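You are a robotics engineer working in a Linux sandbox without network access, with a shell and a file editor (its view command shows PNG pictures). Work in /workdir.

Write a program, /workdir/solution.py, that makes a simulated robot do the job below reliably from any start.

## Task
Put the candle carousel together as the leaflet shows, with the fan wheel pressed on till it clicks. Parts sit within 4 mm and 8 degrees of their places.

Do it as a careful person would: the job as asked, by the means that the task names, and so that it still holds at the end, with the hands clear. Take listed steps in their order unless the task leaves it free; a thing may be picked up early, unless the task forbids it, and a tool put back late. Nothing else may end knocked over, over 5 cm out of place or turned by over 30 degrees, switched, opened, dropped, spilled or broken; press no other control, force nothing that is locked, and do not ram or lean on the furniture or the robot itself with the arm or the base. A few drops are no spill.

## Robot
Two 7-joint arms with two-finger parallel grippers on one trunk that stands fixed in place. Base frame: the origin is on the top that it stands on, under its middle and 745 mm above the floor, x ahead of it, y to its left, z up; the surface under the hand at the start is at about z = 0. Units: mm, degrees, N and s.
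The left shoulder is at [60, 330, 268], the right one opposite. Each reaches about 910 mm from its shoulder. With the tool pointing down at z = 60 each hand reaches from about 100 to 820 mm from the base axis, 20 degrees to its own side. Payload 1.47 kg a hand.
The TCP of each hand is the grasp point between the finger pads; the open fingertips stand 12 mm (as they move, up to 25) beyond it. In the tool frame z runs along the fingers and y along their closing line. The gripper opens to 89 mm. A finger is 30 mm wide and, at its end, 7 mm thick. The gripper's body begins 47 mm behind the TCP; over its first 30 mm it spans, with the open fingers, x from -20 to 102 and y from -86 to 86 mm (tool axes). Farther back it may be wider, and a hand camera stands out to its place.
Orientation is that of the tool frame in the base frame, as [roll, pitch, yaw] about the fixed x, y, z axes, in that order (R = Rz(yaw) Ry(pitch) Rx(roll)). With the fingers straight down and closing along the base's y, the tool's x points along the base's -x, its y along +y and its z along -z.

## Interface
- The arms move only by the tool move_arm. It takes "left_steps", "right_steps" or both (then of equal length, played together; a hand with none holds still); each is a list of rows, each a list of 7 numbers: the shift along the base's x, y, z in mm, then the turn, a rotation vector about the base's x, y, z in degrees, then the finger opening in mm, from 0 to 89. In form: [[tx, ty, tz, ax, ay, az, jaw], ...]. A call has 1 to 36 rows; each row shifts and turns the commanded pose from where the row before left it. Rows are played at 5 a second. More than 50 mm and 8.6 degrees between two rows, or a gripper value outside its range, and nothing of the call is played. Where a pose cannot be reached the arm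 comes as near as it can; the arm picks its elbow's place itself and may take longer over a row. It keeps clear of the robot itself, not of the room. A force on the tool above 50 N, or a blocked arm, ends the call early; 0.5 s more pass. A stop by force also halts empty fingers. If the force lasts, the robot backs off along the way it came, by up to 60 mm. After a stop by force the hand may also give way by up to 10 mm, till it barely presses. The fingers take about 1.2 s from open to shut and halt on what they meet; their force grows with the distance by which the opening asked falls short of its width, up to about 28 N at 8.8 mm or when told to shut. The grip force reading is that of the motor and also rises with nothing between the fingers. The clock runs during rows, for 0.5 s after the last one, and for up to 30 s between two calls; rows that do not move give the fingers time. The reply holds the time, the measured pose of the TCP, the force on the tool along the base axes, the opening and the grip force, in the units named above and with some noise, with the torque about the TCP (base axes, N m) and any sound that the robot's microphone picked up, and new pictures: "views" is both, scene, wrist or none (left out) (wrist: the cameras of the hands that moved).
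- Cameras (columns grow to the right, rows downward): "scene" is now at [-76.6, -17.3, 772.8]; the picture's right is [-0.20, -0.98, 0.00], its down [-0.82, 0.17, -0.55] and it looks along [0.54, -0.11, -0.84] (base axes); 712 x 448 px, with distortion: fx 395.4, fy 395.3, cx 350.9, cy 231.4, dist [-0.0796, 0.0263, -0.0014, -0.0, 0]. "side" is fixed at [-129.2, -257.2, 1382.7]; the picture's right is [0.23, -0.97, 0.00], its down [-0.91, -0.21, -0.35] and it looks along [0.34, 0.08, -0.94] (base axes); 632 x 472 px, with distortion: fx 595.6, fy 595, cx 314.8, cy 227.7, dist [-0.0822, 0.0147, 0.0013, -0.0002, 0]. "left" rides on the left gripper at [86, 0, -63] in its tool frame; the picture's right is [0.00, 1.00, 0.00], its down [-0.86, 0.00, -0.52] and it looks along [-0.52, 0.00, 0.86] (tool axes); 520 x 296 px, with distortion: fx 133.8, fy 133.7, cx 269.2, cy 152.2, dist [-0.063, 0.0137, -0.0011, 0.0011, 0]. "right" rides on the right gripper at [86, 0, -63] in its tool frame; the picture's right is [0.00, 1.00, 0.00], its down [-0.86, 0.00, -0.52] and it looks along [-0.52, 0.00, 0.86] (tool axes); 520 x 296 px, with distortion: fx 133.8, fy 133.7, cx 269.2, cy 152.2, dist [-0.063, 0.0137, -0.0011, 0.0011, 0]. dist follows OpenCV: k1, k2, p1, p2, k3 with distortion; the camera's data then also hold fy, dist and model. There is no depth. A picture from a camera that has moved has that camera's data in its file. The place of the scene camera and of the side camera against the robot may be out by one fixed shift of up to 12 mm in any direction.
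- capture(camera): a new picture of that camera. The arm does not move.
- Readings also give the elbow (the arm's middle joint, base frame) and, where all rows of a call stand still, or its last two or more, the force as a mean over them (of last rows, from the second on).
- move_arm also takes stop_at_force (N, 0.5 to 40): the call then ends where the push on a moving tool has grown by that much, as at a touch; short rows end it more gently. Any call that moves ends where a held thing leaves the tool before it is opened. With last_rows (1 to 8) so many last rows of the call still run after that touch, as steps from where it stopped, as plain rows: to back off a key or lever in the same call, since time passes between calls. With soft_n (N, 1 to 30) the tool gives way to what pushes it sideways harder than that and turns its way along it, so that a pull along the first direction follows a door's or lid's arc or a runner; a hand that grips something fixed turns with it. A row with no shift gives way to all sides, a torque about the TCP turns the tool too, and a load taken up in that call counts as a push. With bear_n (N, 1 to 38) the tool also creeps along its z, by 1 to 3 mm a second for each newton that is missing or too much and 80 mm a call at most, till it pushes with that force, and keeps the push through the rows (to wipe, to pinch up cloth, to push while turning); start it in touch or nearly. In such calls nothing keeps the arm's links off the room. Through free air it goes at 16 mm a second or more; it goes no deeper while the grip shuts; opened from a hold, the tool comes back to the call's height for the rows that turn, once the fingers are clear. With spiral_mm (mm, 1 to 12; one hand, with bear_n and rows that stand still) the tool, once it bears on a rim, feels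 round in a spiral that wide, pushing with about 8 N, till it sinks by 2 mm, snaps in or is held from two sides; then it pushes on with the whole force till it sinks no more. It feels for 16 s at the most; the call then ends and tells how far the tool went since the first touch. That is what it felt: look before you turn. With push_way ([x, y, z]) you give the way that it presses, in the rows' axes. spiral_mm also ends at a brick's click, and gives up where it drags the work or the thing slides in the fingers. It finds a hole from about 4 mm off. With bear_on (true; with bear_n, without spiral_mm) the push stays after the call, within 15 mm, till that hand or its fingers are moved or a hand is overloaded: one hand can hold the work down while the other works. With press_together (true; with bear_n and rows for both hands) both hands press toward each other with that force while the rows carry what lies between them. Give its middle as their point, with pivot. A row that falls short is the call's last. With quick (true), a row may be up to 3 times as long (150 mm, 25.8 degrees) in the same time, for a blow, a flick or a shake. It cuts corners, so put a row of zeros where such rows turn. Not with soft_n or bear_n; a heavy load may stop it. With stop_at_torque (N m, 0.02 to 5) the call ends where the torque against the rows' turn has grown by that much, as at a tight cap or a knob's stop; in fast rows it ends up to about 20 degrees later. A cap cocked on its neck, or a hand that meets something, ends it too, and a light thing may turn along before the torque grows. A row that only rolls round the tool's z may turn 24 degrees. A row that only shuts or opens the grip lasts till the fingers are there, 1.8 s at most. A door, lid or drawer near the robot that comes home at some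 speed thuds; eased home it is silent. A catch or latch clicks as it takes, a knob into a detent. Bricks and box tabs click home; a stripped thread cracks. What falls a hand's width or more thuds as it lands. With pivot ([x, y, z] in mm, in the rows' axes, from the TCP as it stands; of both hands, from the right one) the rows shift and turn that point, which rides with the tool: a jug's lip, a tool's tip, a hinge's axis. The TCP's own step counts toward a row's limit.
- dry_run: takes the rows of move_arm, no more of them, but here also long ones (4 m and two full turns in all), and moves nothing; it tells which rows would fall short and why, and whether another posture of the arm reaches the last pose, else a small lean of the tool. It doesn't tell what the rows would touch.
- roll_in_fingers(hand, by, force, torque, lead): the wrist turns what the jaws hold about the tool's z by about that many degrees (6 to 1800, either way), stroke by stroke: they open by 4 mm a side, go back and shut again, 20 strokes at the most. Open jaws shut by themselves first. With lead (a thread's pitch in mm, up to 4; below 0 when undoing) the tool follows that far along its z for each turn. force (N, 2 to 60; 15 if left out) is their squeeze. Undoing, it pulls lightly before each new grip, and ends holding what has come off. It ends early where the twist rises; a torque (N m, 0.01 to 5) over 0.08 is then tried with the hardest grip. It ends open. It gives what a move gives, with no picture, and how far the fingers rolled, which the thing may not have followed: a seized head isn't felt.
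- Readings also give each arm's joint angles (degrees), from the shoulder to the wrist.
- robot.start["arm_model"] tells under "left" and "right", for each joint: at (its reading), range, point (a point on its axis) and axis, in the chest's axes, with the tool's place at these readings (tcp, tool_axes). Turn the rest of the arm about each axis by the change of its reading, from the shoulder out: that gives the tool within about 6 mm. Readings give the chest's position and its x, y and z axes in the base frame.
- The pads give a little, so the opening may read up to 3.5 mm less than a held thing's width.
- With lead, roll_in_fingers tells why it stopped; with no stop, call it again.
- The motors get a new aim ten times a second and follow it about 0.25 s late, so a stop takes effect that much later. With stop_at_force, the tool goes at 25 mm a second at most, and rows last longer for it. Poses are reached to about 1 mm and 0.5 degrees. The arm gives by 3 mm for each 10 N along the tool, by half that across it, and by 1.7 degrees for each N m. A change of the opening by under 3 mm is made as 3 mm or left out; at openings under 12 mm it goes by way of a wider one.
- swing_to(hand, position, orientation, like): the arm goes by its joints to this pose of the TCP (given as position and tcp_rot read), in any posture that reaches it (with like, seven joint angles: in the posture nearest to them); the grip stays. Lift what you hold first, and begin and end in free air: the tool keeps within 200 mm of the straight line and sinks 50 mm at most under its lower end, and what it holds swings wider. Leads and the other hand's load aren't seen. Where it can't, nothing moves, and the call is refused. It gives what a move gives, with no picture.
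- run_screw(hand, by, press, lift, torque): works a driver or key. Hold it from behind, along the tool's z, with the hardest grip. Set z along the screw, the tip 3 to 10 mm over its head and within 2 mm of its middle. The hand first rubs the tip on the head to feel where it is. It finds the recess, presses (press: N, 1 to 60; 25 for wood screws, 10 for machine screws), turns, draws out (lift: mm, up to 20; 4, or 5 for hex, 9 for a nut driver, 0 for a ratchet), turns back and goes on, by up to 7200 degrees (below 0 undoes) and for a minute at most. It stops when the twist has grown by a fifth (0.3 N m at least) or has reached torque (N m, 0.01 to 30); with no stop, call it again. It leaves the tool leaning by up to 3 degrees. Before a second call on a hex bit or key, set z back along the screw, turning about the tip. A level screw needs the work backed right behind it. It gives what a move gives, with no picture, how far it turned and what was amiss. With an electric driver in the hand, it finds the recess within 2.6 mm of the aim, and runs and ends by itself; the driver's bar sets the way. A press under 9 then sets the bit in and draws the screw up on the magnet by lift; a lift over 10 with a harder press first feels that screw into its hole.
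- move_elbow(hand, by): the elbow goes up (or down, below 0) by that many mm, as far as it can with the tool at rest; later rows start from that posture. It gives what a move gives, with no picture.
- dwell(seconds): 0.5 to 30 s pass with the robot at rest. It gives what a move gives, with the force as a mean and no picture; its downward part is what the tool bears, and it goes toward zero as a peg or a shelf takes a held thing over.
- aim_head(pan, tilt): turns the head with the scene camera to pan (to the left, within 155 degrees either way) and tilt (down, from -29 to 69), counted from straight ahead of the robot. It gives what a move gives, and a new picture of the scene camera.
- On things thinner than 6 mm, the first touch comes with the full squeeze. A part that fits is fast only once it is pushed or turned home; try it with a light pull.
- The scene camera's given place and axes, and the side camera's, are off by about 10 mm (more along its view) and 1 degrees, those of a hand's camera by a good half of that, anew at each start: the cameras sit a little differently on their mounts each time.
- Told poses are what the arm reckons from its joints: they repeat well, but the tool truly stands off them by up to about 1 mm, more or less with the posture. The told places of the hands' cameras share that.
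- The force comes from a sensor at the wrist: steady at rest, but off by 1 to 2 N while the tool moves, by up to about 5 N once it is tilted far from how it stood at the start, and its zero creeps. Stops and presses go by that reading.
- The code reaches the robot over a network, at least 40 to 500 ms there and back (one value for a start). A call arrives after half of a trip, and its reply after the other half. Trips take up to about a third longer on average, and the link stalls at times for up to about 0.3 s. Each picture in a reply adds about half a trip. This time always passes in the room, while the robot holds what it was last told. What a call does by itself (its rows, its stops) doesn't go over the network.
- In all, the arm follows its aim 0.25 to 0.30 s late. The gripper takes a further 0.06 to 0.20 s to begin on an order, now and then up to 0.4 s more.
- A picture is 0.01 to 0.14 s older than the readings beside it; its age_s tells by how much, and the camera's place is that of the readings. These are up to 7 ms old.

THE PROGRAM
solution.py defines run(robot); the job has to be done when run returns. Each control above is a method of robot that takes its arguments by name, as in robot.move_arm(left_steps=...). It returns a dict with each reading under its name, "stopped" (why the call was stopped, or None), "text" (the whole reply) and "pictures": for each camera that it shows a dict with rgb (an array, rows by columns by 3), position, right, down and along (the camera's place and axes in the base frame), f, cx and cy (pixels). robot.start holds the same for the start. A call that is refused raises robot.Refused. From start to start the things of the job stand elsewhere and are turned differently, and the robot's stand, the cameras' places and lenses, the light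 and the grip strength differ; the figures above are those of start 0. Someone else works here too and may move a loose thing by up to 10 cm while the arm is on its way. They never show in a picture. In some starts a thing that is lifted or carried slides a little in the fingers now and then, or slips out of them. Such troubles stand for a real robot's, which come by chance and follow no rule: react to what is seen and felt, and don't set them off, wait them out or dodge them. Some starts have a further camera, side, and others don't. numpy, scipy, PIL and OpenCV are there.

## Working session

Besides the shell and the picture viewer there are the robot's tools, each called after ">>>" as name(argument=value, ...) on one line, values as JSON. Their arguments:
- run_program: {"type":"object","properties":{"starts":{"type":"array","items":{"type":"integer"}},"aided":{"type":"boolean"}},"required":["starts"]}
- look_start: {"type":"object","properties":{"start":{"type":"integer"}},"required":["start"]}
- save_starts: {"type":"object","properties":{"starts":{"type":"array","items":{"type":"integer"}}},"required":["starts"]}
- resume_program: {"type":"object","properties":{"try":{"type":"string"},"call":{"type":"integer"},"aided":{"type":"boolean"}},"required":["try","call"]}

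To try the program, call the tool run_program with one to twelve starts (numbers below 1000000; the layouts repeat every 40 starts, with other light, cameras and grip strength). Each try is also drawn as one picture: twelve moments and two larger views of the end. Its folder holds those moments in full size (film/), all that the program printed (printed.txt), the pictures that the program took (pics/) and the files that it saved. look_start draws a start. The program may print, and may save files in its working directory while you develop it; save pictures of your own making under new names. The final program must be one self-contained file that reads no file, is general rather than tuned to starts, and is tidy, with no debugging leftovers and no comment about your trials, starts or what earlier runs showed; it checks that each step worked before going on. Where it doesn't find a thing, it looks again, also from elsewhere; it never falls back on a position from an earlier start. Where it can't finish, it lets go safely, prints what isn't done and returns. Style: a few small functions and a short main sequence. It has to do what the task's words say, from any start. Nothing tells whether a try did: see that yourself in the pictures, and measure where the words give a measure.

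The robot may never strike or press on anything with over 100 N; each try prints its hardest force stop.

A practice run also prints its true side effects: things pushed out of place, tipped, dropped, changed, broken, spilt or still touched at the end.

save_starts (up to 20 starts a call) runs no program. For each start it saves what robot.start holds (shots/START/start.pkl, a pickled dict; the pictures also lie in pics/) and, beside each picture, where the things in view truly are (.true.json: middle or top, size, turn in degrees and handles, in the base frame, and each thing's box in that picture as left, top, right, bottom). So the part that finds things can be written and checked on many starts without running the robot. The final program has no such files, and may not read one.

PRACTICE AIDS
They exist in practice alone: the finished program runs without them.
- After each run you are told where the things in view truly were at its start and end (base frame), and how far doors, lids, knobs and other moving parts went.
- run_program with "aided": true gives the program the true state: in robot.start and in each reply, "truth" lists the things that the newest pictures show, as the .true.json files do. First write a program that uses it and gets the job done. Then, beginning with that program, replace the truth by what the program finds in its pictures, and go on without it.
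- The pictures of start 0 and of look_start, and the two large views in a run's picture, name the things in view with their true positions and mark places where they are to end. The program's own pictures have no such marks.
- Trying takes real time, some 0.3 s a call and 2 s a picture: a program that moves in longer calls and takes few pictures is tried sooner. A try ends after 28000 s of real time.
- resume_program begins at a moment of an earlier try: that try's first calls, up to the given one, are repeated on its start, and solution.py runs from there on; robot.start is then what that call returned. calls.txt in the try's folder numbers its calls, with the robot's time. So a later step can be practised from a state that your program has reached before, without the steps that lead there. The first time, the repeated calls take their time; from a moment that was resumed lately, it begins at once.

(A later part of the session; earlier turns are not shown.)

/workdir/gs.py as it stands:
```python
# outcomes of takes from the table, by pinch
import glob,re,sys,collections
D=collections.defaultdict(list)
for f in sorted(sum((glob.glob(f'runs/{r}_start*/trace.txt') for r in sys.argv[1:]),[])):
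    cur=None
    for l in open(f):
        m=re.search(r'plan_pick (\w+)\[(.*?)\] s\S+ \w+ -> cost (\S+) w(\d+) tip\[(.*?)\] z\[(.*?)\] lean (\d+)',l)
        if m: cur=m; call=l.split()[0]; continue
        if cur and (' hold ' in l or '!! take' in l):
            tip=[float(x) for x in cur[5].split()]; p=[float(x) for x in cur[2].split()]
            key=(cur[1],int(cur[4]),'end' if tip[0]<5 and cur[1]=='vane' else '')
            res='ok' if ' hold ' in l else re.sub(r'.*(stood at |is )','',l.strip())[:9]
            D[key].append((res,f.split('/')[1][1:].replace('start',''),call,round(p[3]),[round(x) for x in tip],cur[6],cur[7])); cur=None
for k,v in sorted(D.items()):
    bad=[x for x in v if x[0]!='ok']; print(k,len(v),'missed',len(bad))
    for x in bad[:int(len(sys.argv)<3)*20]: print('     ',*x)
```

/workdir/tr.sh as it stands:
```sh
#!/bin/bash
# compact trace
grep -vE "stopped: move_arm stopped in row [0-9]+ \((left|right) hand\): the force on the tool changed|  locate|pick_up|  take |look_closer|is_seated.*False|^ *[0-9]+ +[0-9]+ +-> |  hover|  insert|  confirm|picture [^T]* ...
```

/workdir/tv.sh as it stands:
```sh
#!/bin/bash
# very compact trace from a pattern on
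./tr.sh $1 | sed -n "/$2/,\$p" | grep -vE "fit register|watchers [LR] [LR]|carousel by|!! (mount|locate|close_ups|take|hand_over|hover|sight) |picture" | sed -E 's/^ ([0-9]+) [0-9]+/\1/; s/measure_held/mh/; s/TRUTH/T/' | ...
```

```bash
cd /workdir && export OMP_NUM_THREADS=1; ./tv.sh 030_start64 "mount vane" | cut -c1-220 | head -90; python gs.py 030
```

```text
509 mount vane
515 seen vane[381.8 -500. 16.9 0. 0. 90. ] s0.92
515 plan -> cost 5.7 w10 tip[22. 0. 12.5] z[0. 0. -1.] lean 0 R
519 fit take [0.2 0.6 0.1 0.1 0. 0.3] 0.77
522 hold R w10.0 [-0.6 0.2 0. 0. 0.1 0.3] T [0.6 0.9 1. ] tilt 0/0
531 hold R w10.0 [-0.1 0. 0.4 0.1 0.4 0. ] T [0.8 0.2 0. ] tilt 0/0
mh-> 0.56 537 seen vane[282.5 -107. 167.6 0. 0. -150.2] s0.56
537 SEATED
537 mount vane
546 seen vane[293.7 -500.1 17. 0. 0. 90. ] s0.81
546 plan -> cost 6.2 w10 tip[22. 0. 12.5] z[0. 0. -1.] lean 0 R
550 fit take [0.3 1. 0. 0. 0. 0.1] 0.76
553 hold R w10.0 [-1. 0.3 0. 0. 0. 0.1] T [0.9 0. 1.1] tilt 0/0
562 hold R w10.0 [1.1 0.1 -1. 0. 0.3 0. ] T [-0.4 0.1 2. ] tilt 0/0
mh-> 1.39 568 seen vane[300.6 -118.7 167.7 0. 0. -90. ] s0.57
568 SEATED
568 mount vane
576 seen vane[337.8 -500.1 17.2 0. 0. 90. ] s0.90
576 plan -> cost 5.8 w10 tip[22. 0. 12.5] z[0. 0. -1.] lean 0 R
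580 fit take [-0. 0.9 0. 0. 0. 0.1] 0.78
583 hold R w10.0 [-0.9 0. 0. 0. 0. 0.1] T [0.7 0.2 1.3] tilt 0/0
591 hold R w10.0 [-0.3 0.2 0.7 0. 0.2 0. ] T [1.4 0.1 0.5] tilt 0/0
mh-> 0.37 597 seen vane[282.6 -86.1 168. 0. 0. 150.4] s0.57
597 SEATED
597 mount vane
607 seen vane[550.5 -466.3 2.9 -76.5 -4.5 -97.4] s0.79
607 plan -> cost 7.3 w14 tip[52. 3.7 16. ] z[0. 1. 0.] lean 5 R
612 fit take [0.1 0. 0. 0. 0. 0.1] 0.59
615 hold R w13.2 [-0. 0. 0.6 -12. 0. 0.1] 
616 hand_over R vane
624 hold R w13.2 [0.1 0.1 0. 0.6 2. 0.3] 
mh-> 624 fit take [1.3 0.5 0. -2.4 0.5 0.2] 0.52
627 hold L w10.0 [-1.4 0.4 0.1 2.5 0.1 0.7] 
636 hold L w10.0 [0.1 0. 0.9 0. 0.1 0. ] 
mh-> 0.86 642 seen vane[318.6 -86.3 168.7 0. 0. 30.1] s0.57
642 SEATED
642 mount vane
652 seen vane[396.4 -545.9 3.4 -77.7 -4.6 -11.7] s0.79
652 plan -> cost 7.4 w2 tip[85. -2.6 14.5] z[0. 0.9 0.5] lean 19 R
657 fit take [-0.8 0.1 0. 0. 0. 0.5] 0.60
660 hold R w1.6 [-0.8 0.4 -1.3 -24. 0.1 0.4] 
661 hand_over R vane
668 hold R w1.6 [0.5 -2. -1.1 0. 0.3 0.2] 
mh-> 668 fit take [0.7 -1.1 0.7 0.5 0.9 0.7] 0.30
671 hold L w10.5 [-1.6 0.3 0.8 0.3 0.4 1.2] 
682 hold L w10.0 [0.6 0. -1.5 0. 0.7 0. ] 
mh-> 1.16 688 seen vane[301.1 -76. 168.8 0. 0. 90.8] s0.65
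688 SEATED
688 mount vane
700 seen vane[156.1 -549.7 22.5 171.5 0.3 -1.1] s0.75
700 plan -> cost 8.8 w10 tip[-10. 0. 19.4] z[0. 0. 1.] lean 4 R
705 fit take [-0. 0.3 0.1 0. 0. 0.3] 0.71
708 hold R w10.0 [-0. 0.9 0.1 12. 0. 0.3] T [-0. 0.4 -2. ] tilt 176/177
709 hand_over R vane
717 hold R w10.0 [-1.8 0.2 8.3 179.6 0.3 0.1] T [2.4 0.3 -9.2] tilt 88/92
mh-> 717 fit take [0.1 0.7 0.5 0.3 0.2 2.7] 0.49
717 mount vane
717 hand_over R vane
717 put_down R
727 mount vane
736 seen vane[443.3 358. 23. 161.9 0.6 46.1] s0.59
736 plan -> cost 8.5 w10 tip[-10. 0. 20.7] z[0. 0. 1.] lean 6 L
739 fit take [-0.6 0.8 0.1 0. 0.1 0.3] 0.45
743 hold L w10.0 [0.2 0.3 0. 12.1 0.1 0.3] T [0.2 1.9 0.3] tilt 174/174
744 hand_over L vane
753 hold L w10.0 [0.4 1.5 7.1 180. 0.2 0.2] T [-0.3 0. -7.2] tilt 101/78
mh-> 753 fit take [-0.2 0.7 0.1 0.7 0.3 0.1] 0.54
753 mount vane
753 hand_over L vane
753 put_down L
764 mount vane
772 seen vane[480.8 348.7 5. -10.8 8.8 126.1] s0.38
772 find vane vane-> vane[478.2 348. 22.9 170.6 0.1 128. ] s0.67
772 seen vane[478.2 348. 22.9 170.6 0.1 128. ] s0.67
772 plan -> cost 7.6 w10 tip[-15. 0. 19.4] z[0. 0. 1.] lean 3 L
777 fit take [-0.5 0.8 0. 0. 0. 0.5] 0.43
780 hold L w10.0 [-1. 0.7 0.1 -12. 0. 0.5] T [1.2 -1. -2.1] tilt 177/177
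781 hand_over L vane
789 hold L w10.0 [-0.3 0.2 0.2 0. 0.4 0.2] T [1.3 0.3 0.7] tilt 100/101
mh-> 789 fit take [0. 0. 0. 0.2 0.2 0.1] 0.69
792 hold R w10.0 [-0.9 0.1 0.5 0.2 0.1 0.3] T [2.2 0.4 -1.2] tilt 100/101
805 hold R w10.0 [1.6 0.5 0. 0. 0.1 0.1] T [0.3 0.4 0.5] tilt 1/0
mh-> 0.28 811 seen vane[319.2 -107.3 168.1 0. 0. -29.3] s0.60
811 SEATED
811 mount finial
820 seen finial[158.2 -9.1 0.6 0. 0. 16.9] s0.90
820 plan -> cost 3.9 w17 tip[-11.7 0. 29.1] z[-0.3 0. 0.9] lean 20 R
829 fit take [0.1 -1.7 0. 0. 0. 0. ] 0.59
832 hold R w17.6 [-1.6 0.1 0.6 -26.7 0. -73.3] 
836 watchers R
('bell', 7, '') 1 missed 0
('bell', 19, '') 7 missed 0
('bell', 26, '') 2 missed 0
('candle', 14, '') 30 missed 0
('crown', 24, '') 11 missed 0
('finial', 16, '') 2 missed 0
('finial', 17, '') 10 missed 0
('fir', 22, '') 7 missed 0
('fir', 26, '') 3 missed 0
('post', 18, '') 30 missed 0
('snowman', 18, '') 10 missed 0
('turntable', 8, '') 11 missed 0
('vane', 2, '') 18 missed 0
('vane', 10, '') 35 missed 1
      0 mm 30_66 674 -30 [22, 0, 12]  0.  0. -1. 8
('vane', 10, 'end') 5 missed 0
('vane', 12, '') 1 missed 0
('vane', 14, '') 7 missed 0
('wheel', 60, '') 10 missed 0
```

```bash
cd /workdir && cat src/p3_arm.py src/p4_cell.py; cat src/x_dev.py; cat rv.py a1.py
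```

```text
# ---------------------------------------------------------------- arms

LINK_RADIUS = 60
BALL = LINK_RADIUS * unit(CHANCE.normal(size=(60, 3)))


class Arm:
    """One arm: its readings, its kinematics and its plain moves."""

    def __init__(self, robot, side):
        self.robot, self.side = robot, side
        self.sign = 1 if side == 'left' else -1
        model = robot.start['arm_model'][side]
        chest = np.eye(4)
        chest[:3] = np.c_[np.transpose(robot.start['chest axes']), robot.start['chest position']]
        self.zero = np.array(model['at'], float)
        self.limits = np.array(model['range'], float).T
        self.limits[0, [1, 5]] = -80, 5  # The elbow stays high and the wrist never flips.
        self.pivots = placed(chest, np.array(model['point'], float))
        self.axes = unit(np.array(model['axis'], float) @ chest[:3, :3].T)
        self.flange = np.eye(4)
        self.flange[:3] = np.c_[np.transpose(model['tool_axes']), model['tcp']]
        self.flange = chest @ self.flange
        self.mount_error = np.eye(4)
        self.table_colour = self.wall = self.other = self.held = self.grip = None
        self.jaw, self.clicks, self.setbacks = 89., 0, []
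        self.read(robot.start)
        self.goal = self.tool

    def read(self, reply, aim=np.eye(4)):
        """Take in a reply. The hand's aim is steadier than its reading, so moves start from it where the two agree."""
        self.tool = pose(reply[self.side + '_position'])
        self.tool[:3, :3] = Rotation.from_euler('xyz', reply[self.side + '_tcp_rot'], degrees=True).as_matrix()
        self.aim = aim if length(step_between(aim, self.tool)) < 1.3 and not reply['stopped'] else self.tool
        self.force = np.array(reply[self.side + '_wrist_force'], float)
        self.width = reply[self.side + '_gripper_width']
        self.joints = np.array(reply[self.side + '_joint angles'], float)
        self.clicks += any(sound in reply['text'].partition('heard')[2] for sound in ('snap', 'click'))
        if self.held:
            self.held.pose = self.tool @ inverse(self.grip.tool)
            if self.width < max(self.grip.width - 5, self.grip.width / 3) or 'left the tool' in str(reply['stopped']):
                part, self.held = self.held, None
                part.pose = raised(part.pose, -part.points()[:, 2].min())
                raise Trouble(f'the {part.kind} slipped out')
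        return reply

    def hold(self, part, where):
        """Take note that the hand holds a part, which has this pose now."""
        self.held, part.pose = part, where
        self.grip = self.grip._replace(tool=inverse(where) @ self.tool)

    def chain(self, joints):
        """Tool poses, joint places and joint axes for a stack of joint angles."""
        frame, places, axes = np.tile(np.eye(4), (len(joints), 1, 1)), [], []
        turns = pose(rotvec=(joints - self.zero).T[..., None] * self.axes[:, None])
        for pivot, axis, joint in zip(self.pivots, self.axes, turns):
            places.append(placed(frame, pivot[None])[:, 0])
            axes.append(frame[:, :3, :3] @ axis)
            frame = frame @ shifted(joint, pivot - joint[:, :3, :3] @ pivot)
        return frame @ self.flange, np.stack(places, 1), np.stack(axes, 1)

    def spine(self, joints):
        """Points along the middle of the links, from the elbow to the wrist."""
        tools, places, axes = self.chain(joints)
        elbow, wrist, along = places[:, 3], places[:, 4], axes[:, 4]
        bend = wrist + ((elbow - wrist) * along).sum(1, keepdims=True) * along
        housing = elbow - 45 * axes[:, 3], elbow + 45 * axes[:, 3]
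        return np.stack([places[:, 2], *housing, *np.linspace(bend, wrist, 9), backed(tools, 235)[:, :3, 3]], 1)

    def marks(self, joints):
        """Points along the upper arm, and points on the hand, for a stack of joint angles."""
        tools, places, _ = self.chain(joints)
        upper = np.linspace(places[:, 0], places[:, 2], 5, axis=1)
        hand = placed(tools, np.array([(0, 0, 0), (0, 0, -120), (0, 0, -235), (75, 0, -80)]))
        return np.concatenate([upper, upper[:, :1] - 80 * UP], 1), np.concatenate([hand, places[:, 4:5]], 1)

    def hand(self):
        return Thing('hand', self.tool, shape=hand_shape(round(self.width)))

    def body(self, joints):
        """Points all over the arm in this posture; as it stands, with its load."""
        if joints is self.joints:
            load = [thing.points() for thing in (self.hand(), self.held) if thing]
        else:
            load = [placed(self.chain(joints[None])[0][0], hand_shape(89).skin)]
        spine = self.spine(joints[None])[0]
        spine = np.r_[spine, np.linspace(self.pivots[0], spine[0], 6)]
        return np.concatenate([*(spine[:, None] + BALL), *load])

    def follow(self, goals, joints, rounds=25):
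        """Joint angles for the goals, from these on, and how strained each posture is. The elbow shuns the wall."""
        weights = np.array([1, 1, 1, 5, 5, 5, .2])
        for _ in range(rounds):
            tools, places, axes = self.chain(joints)
            beyond = (self.sign * (places[:, 2, 1:2] - self.wall) + LINK_RADIUS + 50).clip(0)
            error = np.c_[step_between(tools, goals), -self.sign * beyond] * weights
            levers = np.radians(np.cross(axes, tools[:, None, :3, 3] - places))
            elbow = np.radians(np.cross(axes, places[:, 2:3] - places))[..., 1] * (np.arange(7) < 2) * (beyond > 0)
            jacobian = np.dstack([levers, axes, elbow]) * weights
            tight = joints - np.clip(joints, self.limits[0] + 25, self.limits[1] - 25)
            stiffness = .2 + (tight / 15) ** 2
            pull = jacobian @ error[..., None] - (stiffness * tight / 3 + .1 * joints * (np.arange(7) == 2))[..., None]
            change = np.linalg.solve(jacobian @ np.swapaxes(jacobian, 1, 2) + stiffness[..., None] * np.eye(7), pull)[..., 0]
            change *= 25 / np.maximum(25, abs(change).max(1, keepdims=True))
            joints = np.clip(joints + change, self.limits[0] + 6, self.limits[1] - 6)
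        wrist = (abs(joints[:, 4]) - 80).clip(0) / 4 + (45 - joints[:, 5]).clip(0) + abs(joints[:, 6]) / 50
        strain = length(tight) + .5 * abs(joints[:, 2]) + wrist
        return joints, np.where(length(error[:, :6]) < 4, strain, np.inf)

    def reach(self, goals):
        """The least strained elbow-up posture for each goal, and its strain."""
        heading = bearing(backed(goals, 150)[:, :3, 3] - self.pivots[0])
        twist = (bearing(goals[:, :3, 1]) - heading + 270) % 360 - 180
        seeds = np.array([[0, -10, 0, 120, roll, bend, 0] for roll, bend in ((0, 60), (70, 55), (-70, 55))])
        seeds = seeds[:, None] + self.sign * (np.outer(-heading, np.eye(7)[0]) + np.outer(.9 * twist, np.eye(7)[6]))
        joints, strain = self.follow(np.tile(goals, (3, 1, 1)), seeds.reshape(-1, 7))
        best = strain.reshape(3, -1).argmin(0) * len(goals) + np.arange(len(goals))
        return joints[best], strain[best]

    def play(self, steps, **options):
        rows = [[*map(float, step), float(self.jaw)] for step in steps]
        reply = self.robot.move_arm(**{self.side + '_steps': rows}, **options)
        return self.read(reply, functools.reduce(nudged, np.array(steps), self.aim))

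    def glide(self, goal, pace=35, **options):
        """Move along a straight line. Returns why the move was stopped, if it was."""
        step = step_between(self.aim, goal)
        count = int(max(length(step[:3]) / pace, length(step[3:]) / 8)) + 1
        for first in range(0, count, 36):
            stopped = self.play([step / count] * min(36, count - first), **options)['stopped']
            if stopped:
                return stopped
        return None

    def approach(self, goal):
        """Move slowly to a pose close by that has to be reached."""
        for _ in range(2):
            if not self.glide(goal, pace=12) and apart(self.tool, goal) < 1.3:
                return
        if apart(self.tool, goal) > 2.5:
            raise Trouble(f'the {self.side} hand did not get to its place')

    def arrived(self, goal, stopped):
        if stopped:
            raise Trouble(f'the {self.side} hand was held up: {stopped}')
        return length(step_between(self.tool, goal)) < 5

    def cross(self, goal):
        """Move along a straight line that is taken to be free. Returns whether the robot went all the way."""
        return self.arrived(goal, length(step_between(self.tool, goal)) > 3 and self.glide(goal))

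    def swing(self, joints):
        """Move by the joints, in short stretches so that the way is the planned one. Returns whether that worked."""
        for posture in np.linspace(self.joints, joints, int(abs(joints - self.joints)[:6].max() / 50) + 2)[1:]:
            way = self.chain(np.linspace(self.joints, posture, int(abs(posture - self.joints).sum() / 16) + 2))[0]
            angles = Rotation.from_matrix((way[-1] @ turn('x', .02))[:3, :3]).as_euler('xyz', degrees=True)
            try:
                reply = self.robot.swing_to(hand=self.side, position=way[-1, :3, 3].tolist(),
                                            orientation=angles.tolist(), like=posture.tolist())
                arrived = self.arrived(way[-1], self.read(reply, way[-1])['stopped'])
            except self.robot.Refused:
                arrived = all(map(self.cross, way[1:]))
            if not arrived:
                return False
        return True

    def rest(self, **options):
        return self.play(np.zeros((2, 6)), **options)

    def set_jaw(self, jaw):
        if jaw != self.jaw:
            self.jaw = jaw
            self.play(np.zeros((3, 6)))

    def picture(self):
        return Picture(self.rest(views='wrist')['pictures'][self.side], self)


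# ---------------------------------------------------------------- the cell, and moving about in it

class Cell:
    """The two arms and what is known of the things around them."""

    def __init__(self, robot):
        self.robot = robot
        self.arms = left, right = Arm(robot, 'left'), Arm(robot, 'right')
        left.other, right.other = right, left
        self.fixed, self.built, self.loose = [Thing('robot', np.eye(4))], [], []
        self.table = None
        self.set_walls(670, 490, -660)

    def set_walls(self, far, left, right):
        self.low, self.high = np.array([-900., right, -6]), np.array([far, left, 2000.])
        self.arms[0].wall, self.arms[1].wall = left, right

    def things(self, but=None):
        held = [arm.held for arm in self.arms if arm.held]
        return [thing for thing in self.fixed + self.built + self.loose if thing is not but and thing not in held]

    def middle(self):
        return (self.low[1] + self.high[1]) / 2

    def part(self, kind):
        return next(thing for thing in self.built + self.fixed if thing.kind == kind)

    def holder(self):
        return next((arm for arm in self.arms if arm.held), None)

    def nearer_arm(self, point):
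        return self.arms[int(point[1] < self.middle())]

    def parking(self, arm):
        tool = pose((270, self.middle() + arm.sign * min(430, self.high[1] - self.middle() - 140), 400)) @ pointing_down(0)
        return tool, arm.reach(tool[None])[0][0]

    def room(self, arm, but=None, parked=True):
        """The room for an arm, with the other arm parked or else as it stands."""
        posture = self.parking(arm.other)[1] if parked else arm.other.joints
        points = np.concatenate([arm.other.body(posture)] + [thing.points() for thing in self.things(but)])
        return Room(points, self.low, self.high, posture)

    def views(self, pictures, but=None):
        """The pictures, with all else that is known to be in them."""
        things = self.things(but) + [arm.held for arm in self.arms if arm.held not in (None, but)]
        return [View(picture, things + [picture.arm.other.hand()], self.table) for picture in pictures]


class Room:
    """Points to keep clear of, within walls, and the other arm's posture. Gaps count up to FAR."""
    FAR = 35
    BERTH = 175  # The robot lets no hand come nearer than this to the middle of the other upper arm.

    def __init__(self, points, low=-np.inf, high=np.inf, posture=None):
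        self.columns, self.low, self.high, self.posture = np.ascontiguousarray(points.T, np.float32), low, high, posture
        self.tree = cKDTree(points, balanced_tree=False)

    def wall_gap(self, points):
        return np.minimum(points - self.low, self.high - points).min((-1, -2))

    def gap(self, points, radius=0):
        nearest = self.tree.query(points, distance_upper_bound=self.FAR + radius)[0].min(-1)
        return np.minimum(np.minimum(nearest, self.wall_gap(points)) - radius, self.FAR)

    def hand_gap(self, tools, jaw):
        boxes, corners = hand_boxes(jaw), placed(tools, hand_corners(jaw))
        gaps = np.minimum(self.wall_gap(corners), self.FAR)
        points = within(self.columns, corners, self.FAR)
        middles, halves = np.float32([boxes.mean(2).T, np.ptp(boxes, axis=2).T / 2])[..., None]
        for k in np.flatnonzero(gaps > 0):
            tool = np.float32(tools[k, :3])
            near = within(tool[:, :3].T @ (points - tool[:, 3:]), np.swapaxes(boxes, 1, 2), gaps[k])
            beyond = np.maximum(abs(near[:, None] - middles) - halves, 0) ** 2
            gaps[k] = np.sqrt(sum(beyond).min(initial=gaps[k] ** 2))
        return gaps

    def link_gap(self, arm, joints):
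        pairs = zip(arm.marks(joints), arm.other.marks(self.posture[None])[::-1])
        berths = [length(own[:, :, None] - others).min((1, 2)) - self.BERTH for own, others in pairs]
        return np.min([self.gap(arm.spine(joints), LINK_RADIUS), *berths], 0)

    def arm_gap(self, arm, tools, joints):
        return np.minimum(self.hand_gap(tools, arm.width), self.link_gap(arm, joints))

    def load_gap(self, arm, tools):
        """The gap of the hand together with what it holds."""
        gaps = self.hand_gap(tools, arm.width)
        if arm.held:
            gaps = np.minimum(gaps, self.gap(placed(tools @ inverse(arm.grip.tool), arm.held.shape.skin[::5])))
        return gaps


def within(columns, corners, margin):
    """Of some points, given as columns, those inside the box around the corners."""
    corners = np.float32(corners).reshape(-1, 3, 1)
    return columns.compress(((columns > corners.min(0) - margin) & (columns < corners.max(0) + margin)).all(0), 1)


def lowest(arm, tool):
    """The height of the lowest point of the hand and its load."""
    points = hand_corners(arm.width)
    if arm.held:
        points = np.r_[points, local(arm.grip.tool, arm.held.shape.corners)]
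    return placed(tool, points)[:, 2].min()


class Router:
    """Finds an arm's way to a goal: a straight move into the open, one or more swings, and a straight move in."""

    def __init__(self, cell, arm, goal, joints):
        self.arm, self.room, self.ends = arm, cell.room(arm, parked=False), ((arm.tool, arm.joints), (goal, joints))
        self.link_margin = min(*self.room.link_gap(arm, np.array([arm.joints, joints])) - 8, 10)
        self.inside = np.array([320, cell.middle() + 150 * arm.sign, 0])

    def way_out(self, end, posture, level, pull):
        """A pose in the open, at least this high, that a free straight line joins with the given one; and its posture."""
        arm, room = self.arm, self.room
        margin = min(room.load_gap(arm, end[None])[0] - 2, 8)
        for aside in np.r_[np.outer((0, -70, -150), end[:3, 2]), ring(80, 0, range(0, 360, 60))[:, :3, 3]]:
            top = shifted(end, aside + pull * (self.inside - end[:3, 3] * FLAT))
            top = raised(top, max(0, level - lowest(arm, top)))
            leg = np.linspace(end, top, int(apart(end, top) / 12) + 2)
            if room.load_gap(arm, top[None])[0] > 25 and all(room.load_gap(arm, tool[None])[0] > margin for tool in leg):
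                joints, strain = arm.follow(top[None], posture[None], 12)
                if np.isfinite(strain[0]) and room.link_gap(arm, np.linspace(posture, joints[0], 4)).min() > self.link_margin:
                    return top, joints[0]
        return None

    def can_swing(self, first, last):
        distance = apart(*self.arm.chain(np.array([first, last]))[0])
        swing = np.linspace(first, last, int(max(distance / 25, abs(last - first).max() / 10)) + 2)
        return (self.room.link_gap(self.arm, swing).min() > self.link_margin
                and self.room.load_gap(self.arm, self.arm.chain(swing)[0]).min() > 25)

    def roundabout(self, exits, entries):
        """The way with the fewest swings through some random postures in the open."""
        places = self.inside + CHANCE.uniform((-190, -300, 220), (220, 300, 560), (70, 3))
        joints, strain = self.arm.reach(pose(places) @ pointing_down(*CHANCE.uniform((-110, -20), (110, 20), (70, 2)).T))
        stops, ways = joints[strain < 20], [(top, [posture]) for top, posture in exits]
        for top, postures in ways:
            for _, last in entries:
                if self.can_swing(postures[-1], last):
                    return top, postures[1:] + [last]
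            reached = np.array([self.can_swing(postures[-1], stop) for stop in stops], bool)
            ways += [(top, postures + [stop]) for stop in stops[reached]]
            stops = stops[~reached]
        return None

    def way(self, detour):
        """The pose that ends the first straight move and the postures to swing to, as low and direct as can be."""
        exits, entries = [], []
        for level, pull in itertools.product(range(100, 400, 55), (0, .3, .6)[detour:]):
            out, back = (self.way_out(end, posture, level, pull) for end, posture in self.ends)
            if out and back and self.can_swing(out[1], back[1]):
                return out[0], [back[1]]
            exits += [out] * bool(out)
            entries += [back] * bool(back)
        return entries and self.roundabout(exits[::-2], entries[::-4])


def travel(cell, arm, goal, joints):
    """Bring a hand to a pose without touching anything. Where the robot balks, a wider way is tried."""
    arm.goal, joints = goal, arm.follow(goal[None], joints[None], 12)[0][0]
    for detour in range(3):
        way = Router(cell, arm, goal, joints).way(detour)
        if way and not (arm.cross(way[0]) and all(map(arm.swing, way[1]))):
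            continue
        if way and arm.cross(goal):
            return
        break
    raise NoWay(f'no free way for the {arm.side} hand')


def park(cell, arm):
    """Take an arm out of the way. If the other arm hems it in, that one goes first."""
    tool, joints = cell.parking(arm)
    if apart(arm.tool, tool) > 20:
        try:
            travel(cell, arm, tool, joints)
        except NoWay:
            travel(cell, arm.other, *cell.parking(arm.other))
            travel(cell, arm, tool, joints)


def unfold(cell, arm):
    """From the start to the parking place, by rows: the wrist unwinds and the elbow comes up."""
    arm.glide(shifted(arm.tool, (-40, 0, 360 - arm.tool[2, 3])))
    unwound = arm.chain(arm.joints[None] * [1, 1, 1, 1, 1, 1, .2])[0][0]
    arm.glide(shifted(unwound, cell.parking(arm)[0][:3, 3] - unwound[:3, 3]))
    arm.read(cell.robot.move_elbow(hand=arm.side, by=150))


def go(cell, arm, goal, joints=None):
    """Travel to a pose, with the other arm out of the way."""
    park(cell, arm.other)
    travel(cell, arm, goal, arm.reach(goal[None])[0][0] if joints is None else joints)


# ======== development only
import pickle, time, traceback, os
np.set_printoptions(suppress=True,precision=1,linewidth=200)
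def ypr(T): return np.r_[T[:3,3],Rotation.from_matrix(T[:3,:3]).as_euler('xyz',degrees=True)]
class Dev: calls=0; pics=0; depth=0; log=None; data=None; t0=time.time(); cell=None; cpu={}
def note(*a):
    Dev.log.write('%4d %4.0f %s%s\n'%(Dev.calls,time.time()-Dev.t0,'  '*Dev.depth,' '.join(map(str,a)))); Dev.log.flush()
def dump(*rec): pickle.dump(rec,Dev.data); Dev.data.flush()
def snap(cell):
    T=lambda L:[(t.kind,t.pose.copy(),t.sure) for t in L]
    return dict(fixed=T(cell.fixed),built=T(cell.built),loose=T(cell.loose),table=cell.table,low=cell.low.copy(),high=cell.high.copy(),
      extra={k:v for k,v in vars(cell).items() if isinstance(v,(bool,int,float))},
      arms=[dict(mount_error=a.mount_error,table_colour=a.table_colour,jaw=a.jaw,tool=a.tool,joints=a.joints,width=a.width,clicks=a.clicks,grip=a.grip and tuple(a.grip),held=cell.loose.index(a.held) if a.held in cell.loose else None) for a in cell.arms])
def restore(cell,s,live=False):
    for k in('fixed','built','loose'): setattr(cell,k,[Thing(*t) for t in s[k]])
    cell.table=s['table']; cell.set_walls(*s['high'][:2],s['low'][1]); vars(cell).update(s['extra'])
    for a,d in zip(cell.arms,s['arms']):
        vars(a).update({k:v for k,v in d.items() if not(live and k in('tool','joints','width'))}); a.grip=d['grip'] and Grip(*d['grip']); a.held=None if d['held'] is None else cell.loose[d['held']]
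class Proxy:
    def __init__(s,r): s.r=r; s.start=r.start; s.Refused=r.Refused
    def __getattr__(s,n):
        def f(**k):
            try: rep=getattr(s.r,n)(**k)
            except s.r.Refused as e: Dev.calls+=1; note('REFUSED',n,e); raise
            Dev.calls+=1; Dev.last=rep
            if time.time()-Dev.t0>CAP: raise RuntimeError('out of time')
            if rep['stopped'] and not(k.get('stop_at_force') and 'left' not in rep['stopped'][5:]): note('stopped:',n,rep['stopped'][:150])
            for l in rep['text'].split('\n'):
                if 'heard' in l: note(l)
            return rep
        return f
def show(v):
    if isinstance(v,Thing): return '%s%s s%.2f'%(v.kind,ypr(v.pose),v.sure)
    if isinstance(v,Arm): return v.side[0].upper()
    if isinstance(v,Step): return v.kind
    if isinstance(v,Choice): g=v.grip; return 'cost %.1f w%.0f tip%s z%s lean %.0f'%(v.cost,g.width,placed(g.tool,np.array([[0,0,tip_reach(g.width)]]))[0],g.tool[:3,2],angle((v.frame@g.tool)[:3,2],-UP))
    if isinstance(v,np.ndarray) and v.shape==(4,4): return str(ypr(v))
    if isinstance(v,(float,np.floating)): return '%.2f'%v
    if isinstance(v,(str,bool)): return str(v)
    if isinstance(v,(list,tuple)) and len(v)<30: return ' '.join(filter(None,map(show,v[-3:] if len(v)>5 and isinstance(v[0],Thing) and v[0].kind=='robot' else v)))
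    return ''
def traced(name,state=False,quiet=False):
    g=globals(); f=g[name]
    def w(*a,**k):
        if state: dump('state',name,Dev.calls,Dev.pics,snap(Dev.cell))
        t=time.process_time(); args=show(a)
        if not quiet: note(name,args); Dev.depth+=1
        try: r=f(*a,**k)
        except Trouble as e: note('!!',name,e); raise
        finally: Dev.depth-=not quiet; Dev.cpu[name]=Dev.cpu.get(name,0)+time.process_time()-t
        if quiet==1 or (not quiet and show(r)): note(name+' '+args if quiet else '','->',show(r))
        return r
    g[name]=w
_pic=Arm.picture
def picture(a):
    p=_pic(a); d=dict(Dev.last['pictures'][a.side]); rgb=d.pop('rgb'); Dev.pics+=1; p.n=Dev.pics
    dump('pic',Dev.pics,Dev.calls,a.side,d,cv2.imencode('.png',np.asarray(rgb,np.uint8))[1],snap(Dev.cell),Dev.last.get('truth')); note('picture',Dev.pics,show(a),ypr(a.tool),versus()); return p
def versus():
    a=Dev.cell.holder()
    if not a or not Dev.last.get('truth'): return ''
    mid=placed(a.held.pose,np.array([[-12*(a.held.kind=='crown'),0,0]])+a.held.shape.middle)[0]
    ts=sorted([t for t in Dev.last['truth'] if a.held.kind in t['name']],key=lambda t:length(t['centre']-mid))
    return 'TRUTH %s tilt %d/%.0f'%((ts[0]['centre']-mid)@a.tool[:3,:3],ts[0]['tilt'],angle(a.held.pose[:3,2],UP)) if ts and a.held.kind!='crown' and length(ts[0]['centre']-mid)<40 else ''
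Arm.picture=picture
_fit=fit
def fit(shape,where,views,*a,**k):
    r=_fit(shape,where,views,*a,**k); import sys; who=sys._getframe(1).f_code.co_name
    if who in('take','register','calibrate'): note('fit',who,step_between(where@pose(shape.middle),r[0]@pose(shape.middle)),'%.2f'%r[1])
    return r
_hold=Arm.hold
def hold(a,part,where): s=step_between(part.pose@pose(part.shape.middle),where@pose(part.shape.middle)); _hold(a,part,where); note('hold',show(a),'w%.1f'%a.width,(s.reshape(2,3)@a.tool[:3,:3]).ravel(),versus())
Arm.hold=hold
_read=Arm.read
def read(a,reply,aim=np.eye(4)):
    r=_read(a,reply,aim)
    if aim[2,3] and not reply['stopped'] and apart(aim,a.tool)>4: note('SHORT',show(a),step_between(aim,a.tool),a.joints)
    return r
Arm.read=read
_rb=Router.roundabout
def roundabout(s,e,n): t=time.process_time(); r=_rb(s,e,n); note('roundabout',show(s.arm),len(e),len(n),r and len(r[1]),'%.1fs'%(time.process_time()-t)); return r
Router.roundabout=roundabout
_mc=move_carousel
def move_carousel(cell,ref,m): note('carousel by',ref.kind,step_between(ref.pose,m)[[0,1,5]]); _mc(cell,ref,m)
_Cell=Cell
class Cell(_Cell):
    def __init__(s,r): super().__init__(r); Dev.cell=s
_run=run
RESUME=None; CAP=2400
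def run(robot):
    Dev.log=open('trace.txt','w'); Dev.data=open('data.pkl','wb'); Dev.t0=time.time()
    for n in('mount','pick_up','hand_over','put_down','hover','press_wheel'): traced(n,True)
    for n in('survey','calibrate','locate','look_closer','take','insert','confirm','find_parts','shove'): traced(n)
    for n in('find_furniture','plan_pick','lower','measure_held','is_seated','find','levelled','watchers'): traced(n,quiet=1)
    for n in('travel','close_ups','track','examine'): traced(n,quiet=2)
    if RESUME:
        f=open(RESUME[0],'rb')
        while not((r:=pickle.load(f))[0]=='state' and r[2]==RESUME[1]): pass
        globals()['survey']=lambda cell: restore(cell,r[4],True); Dev.calls=RESUME[1]
    try: _run(Proxy(robot))
    except Exception: note(traceback.format_exc()); print(traceback.format_exc()[-600:])
    note('cpu',{k:round(v) for k,v in Dev.cpu.items()}); print('calls',Dev.calls,'pics',Dev.pics,'real %.0f cpu %.0f'%(time.time()-Dev.t0,time.process_time()),'built',len(Dev.cell.built)-1)
# offline view of a development run
from fake import *
_src=open('/workdir/src/x_dev.py').read(); exec(_src[_src.index('def snap'):_src.index('class Proxy')])
class Run:
    def __init__(s,name):
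        s.name=name; s.n=int(name.split('start')[1]); s.pics={}; s.states=[]; f=open(f'/workdir/runs/{name}/data.pkl','rb')
        try:
            while 1:
                r=pickle.load(f)
                if r[0]=='pic': s.pics[r[1]]=r
                else: s.states.append(r)
        except (EOFError,pickle.UnpicklingError): pass
        s.robot=Fake(s.n%40)
    def cell(s,st): c=Cell(s.robot); restore(c,st); return c
    def state(s,call,name=None): return s.cell([r for r in s.states if r[2]==call and name in(None,r[1])][0][4])
    def pic(s,k,cell=None):
        _,_,call,side,d,png,st,truth=s.pics[k]; c=s.cell(st); a=c.arms[side=='right']
        p=Picture(dict(d,rgb=cv2.imdecode(png,1)),a); p.truth=truth; p.n=k
        if cell: p.arm=cell.arms[side=='right']
        return c,p
def draw(c,p,things,size=400,pad=12,box=None,lines=True,gain=None,views=None):
    px=np.concatenate([p.project(placed(t.pose,t.shape.corners))[0] for t in things]) if box is None else np.array(box)
    lo=np.maximum(px.min(0)-pad,0).astype(int); hi=np.minimum(px.max(0)+pad,p.size).astype(int)
    if (hi-lo).min()<5: return np.zeros((10,10,3),np.uint8)
    sc=size/(hi-lo).max(); im=p.rgb[lo[1]:hi[1],lo[0]:hi[0],::-1].astype(float); gain=gain or 235/np.percentile(im,99.5)
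    im=cv2.resize((255*(im*gain/255).clip(0,1)**.8).astype(np.uint8),None,fx=sc,fy=sc,interpolation=cv2.INTER_CUBIC)
    for t in things if lines else ():
        own=[x for x in c.things()+[a.held for a in c.arms if a.held] if x.kind==t.kind and apart(x.pose,t.pose)<15]
        o=c.views([p],t if t in own or not own else own[0])[0].outline(t.shape,t.pose)
        if o is None: continue
        for uv in o[1]: cv2.circle(im,tuple(((uv-lo+.5)*sc-.5).round().astype(int).tolist()),0 if sc<4.5 else 1,(255,255,0),-1)
    im=im[::-1,::-1].copy(); cv2.putText(im,str(p.n),(3,14),0,.5,(255,255,255)); return im
def tile(ims,cols,out='/workdir/v/m.png'):
    h=max(i.shape[0] for i in ims);w=max(i.shape[1] for i in ims)
    rows=-(-len(ims)//cols);M=np.zeros((rows*h,cols*w,3),np.uint8)
    for k,i in enumerate(ims): M[k//cols*h:k//cols*h+i.shape[0],k%cols*w:k%cols*w+i.shape[1]]=i
    cv2.imwrite(out,M)
def plan_view(c,extra=(),scale=.55,arms=True):
    im=np.full((int(900*scale),int(1500*scale),3),255,np.uint8)
    def px(P): return np.c_[(750-P[:,1])*scale,(800-P[:,0])*scale].astype(int)
    def dots(P,col):
        q=px(P); ok=(q>=0).all(1)&(q[:,0]<im.shape[1])&(q[:,1]<im.shape[0]); im[q[ok,1],q[ok,0]]=col
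    cv2.rectangle(im,tuple(px(c.high[None])[0].tolist()),tuple(px(c.low[None])[0].tolist()),(0,0,0))
    for t in c.fixed: dots(t.points(),(170,170,170))
    for t in c.built: dots(t.points(),(0,150,0))
    for t in c.loose: dots(t.points(),(0,0,255))
    for a in c.arms if arms else (): dots(a.body(a.joints),(255,100,0))
    for P in extra: dots(P,(255,0,255))
    return im
from rv import *
import sys
r=Run(sys.argv[1]); ks=[int(k) for k in sys.argv[2].split(',')]; kinds=sys.argv[3].split(',') if len(sys.argv)>3 else ['wheel','vane']
ims=[]
for k in ks:
    c,p=r.pic(k); th=[t for t in c.built+[a.held for a in c.arms if a.held] if t.kind in kinds]
    ims.append(draw(c,p,th,size=int(sys.argv[4]) if len(sys.argv)>4 else 420,pad=25))
tile(ims,min(3,len(ims)))
```

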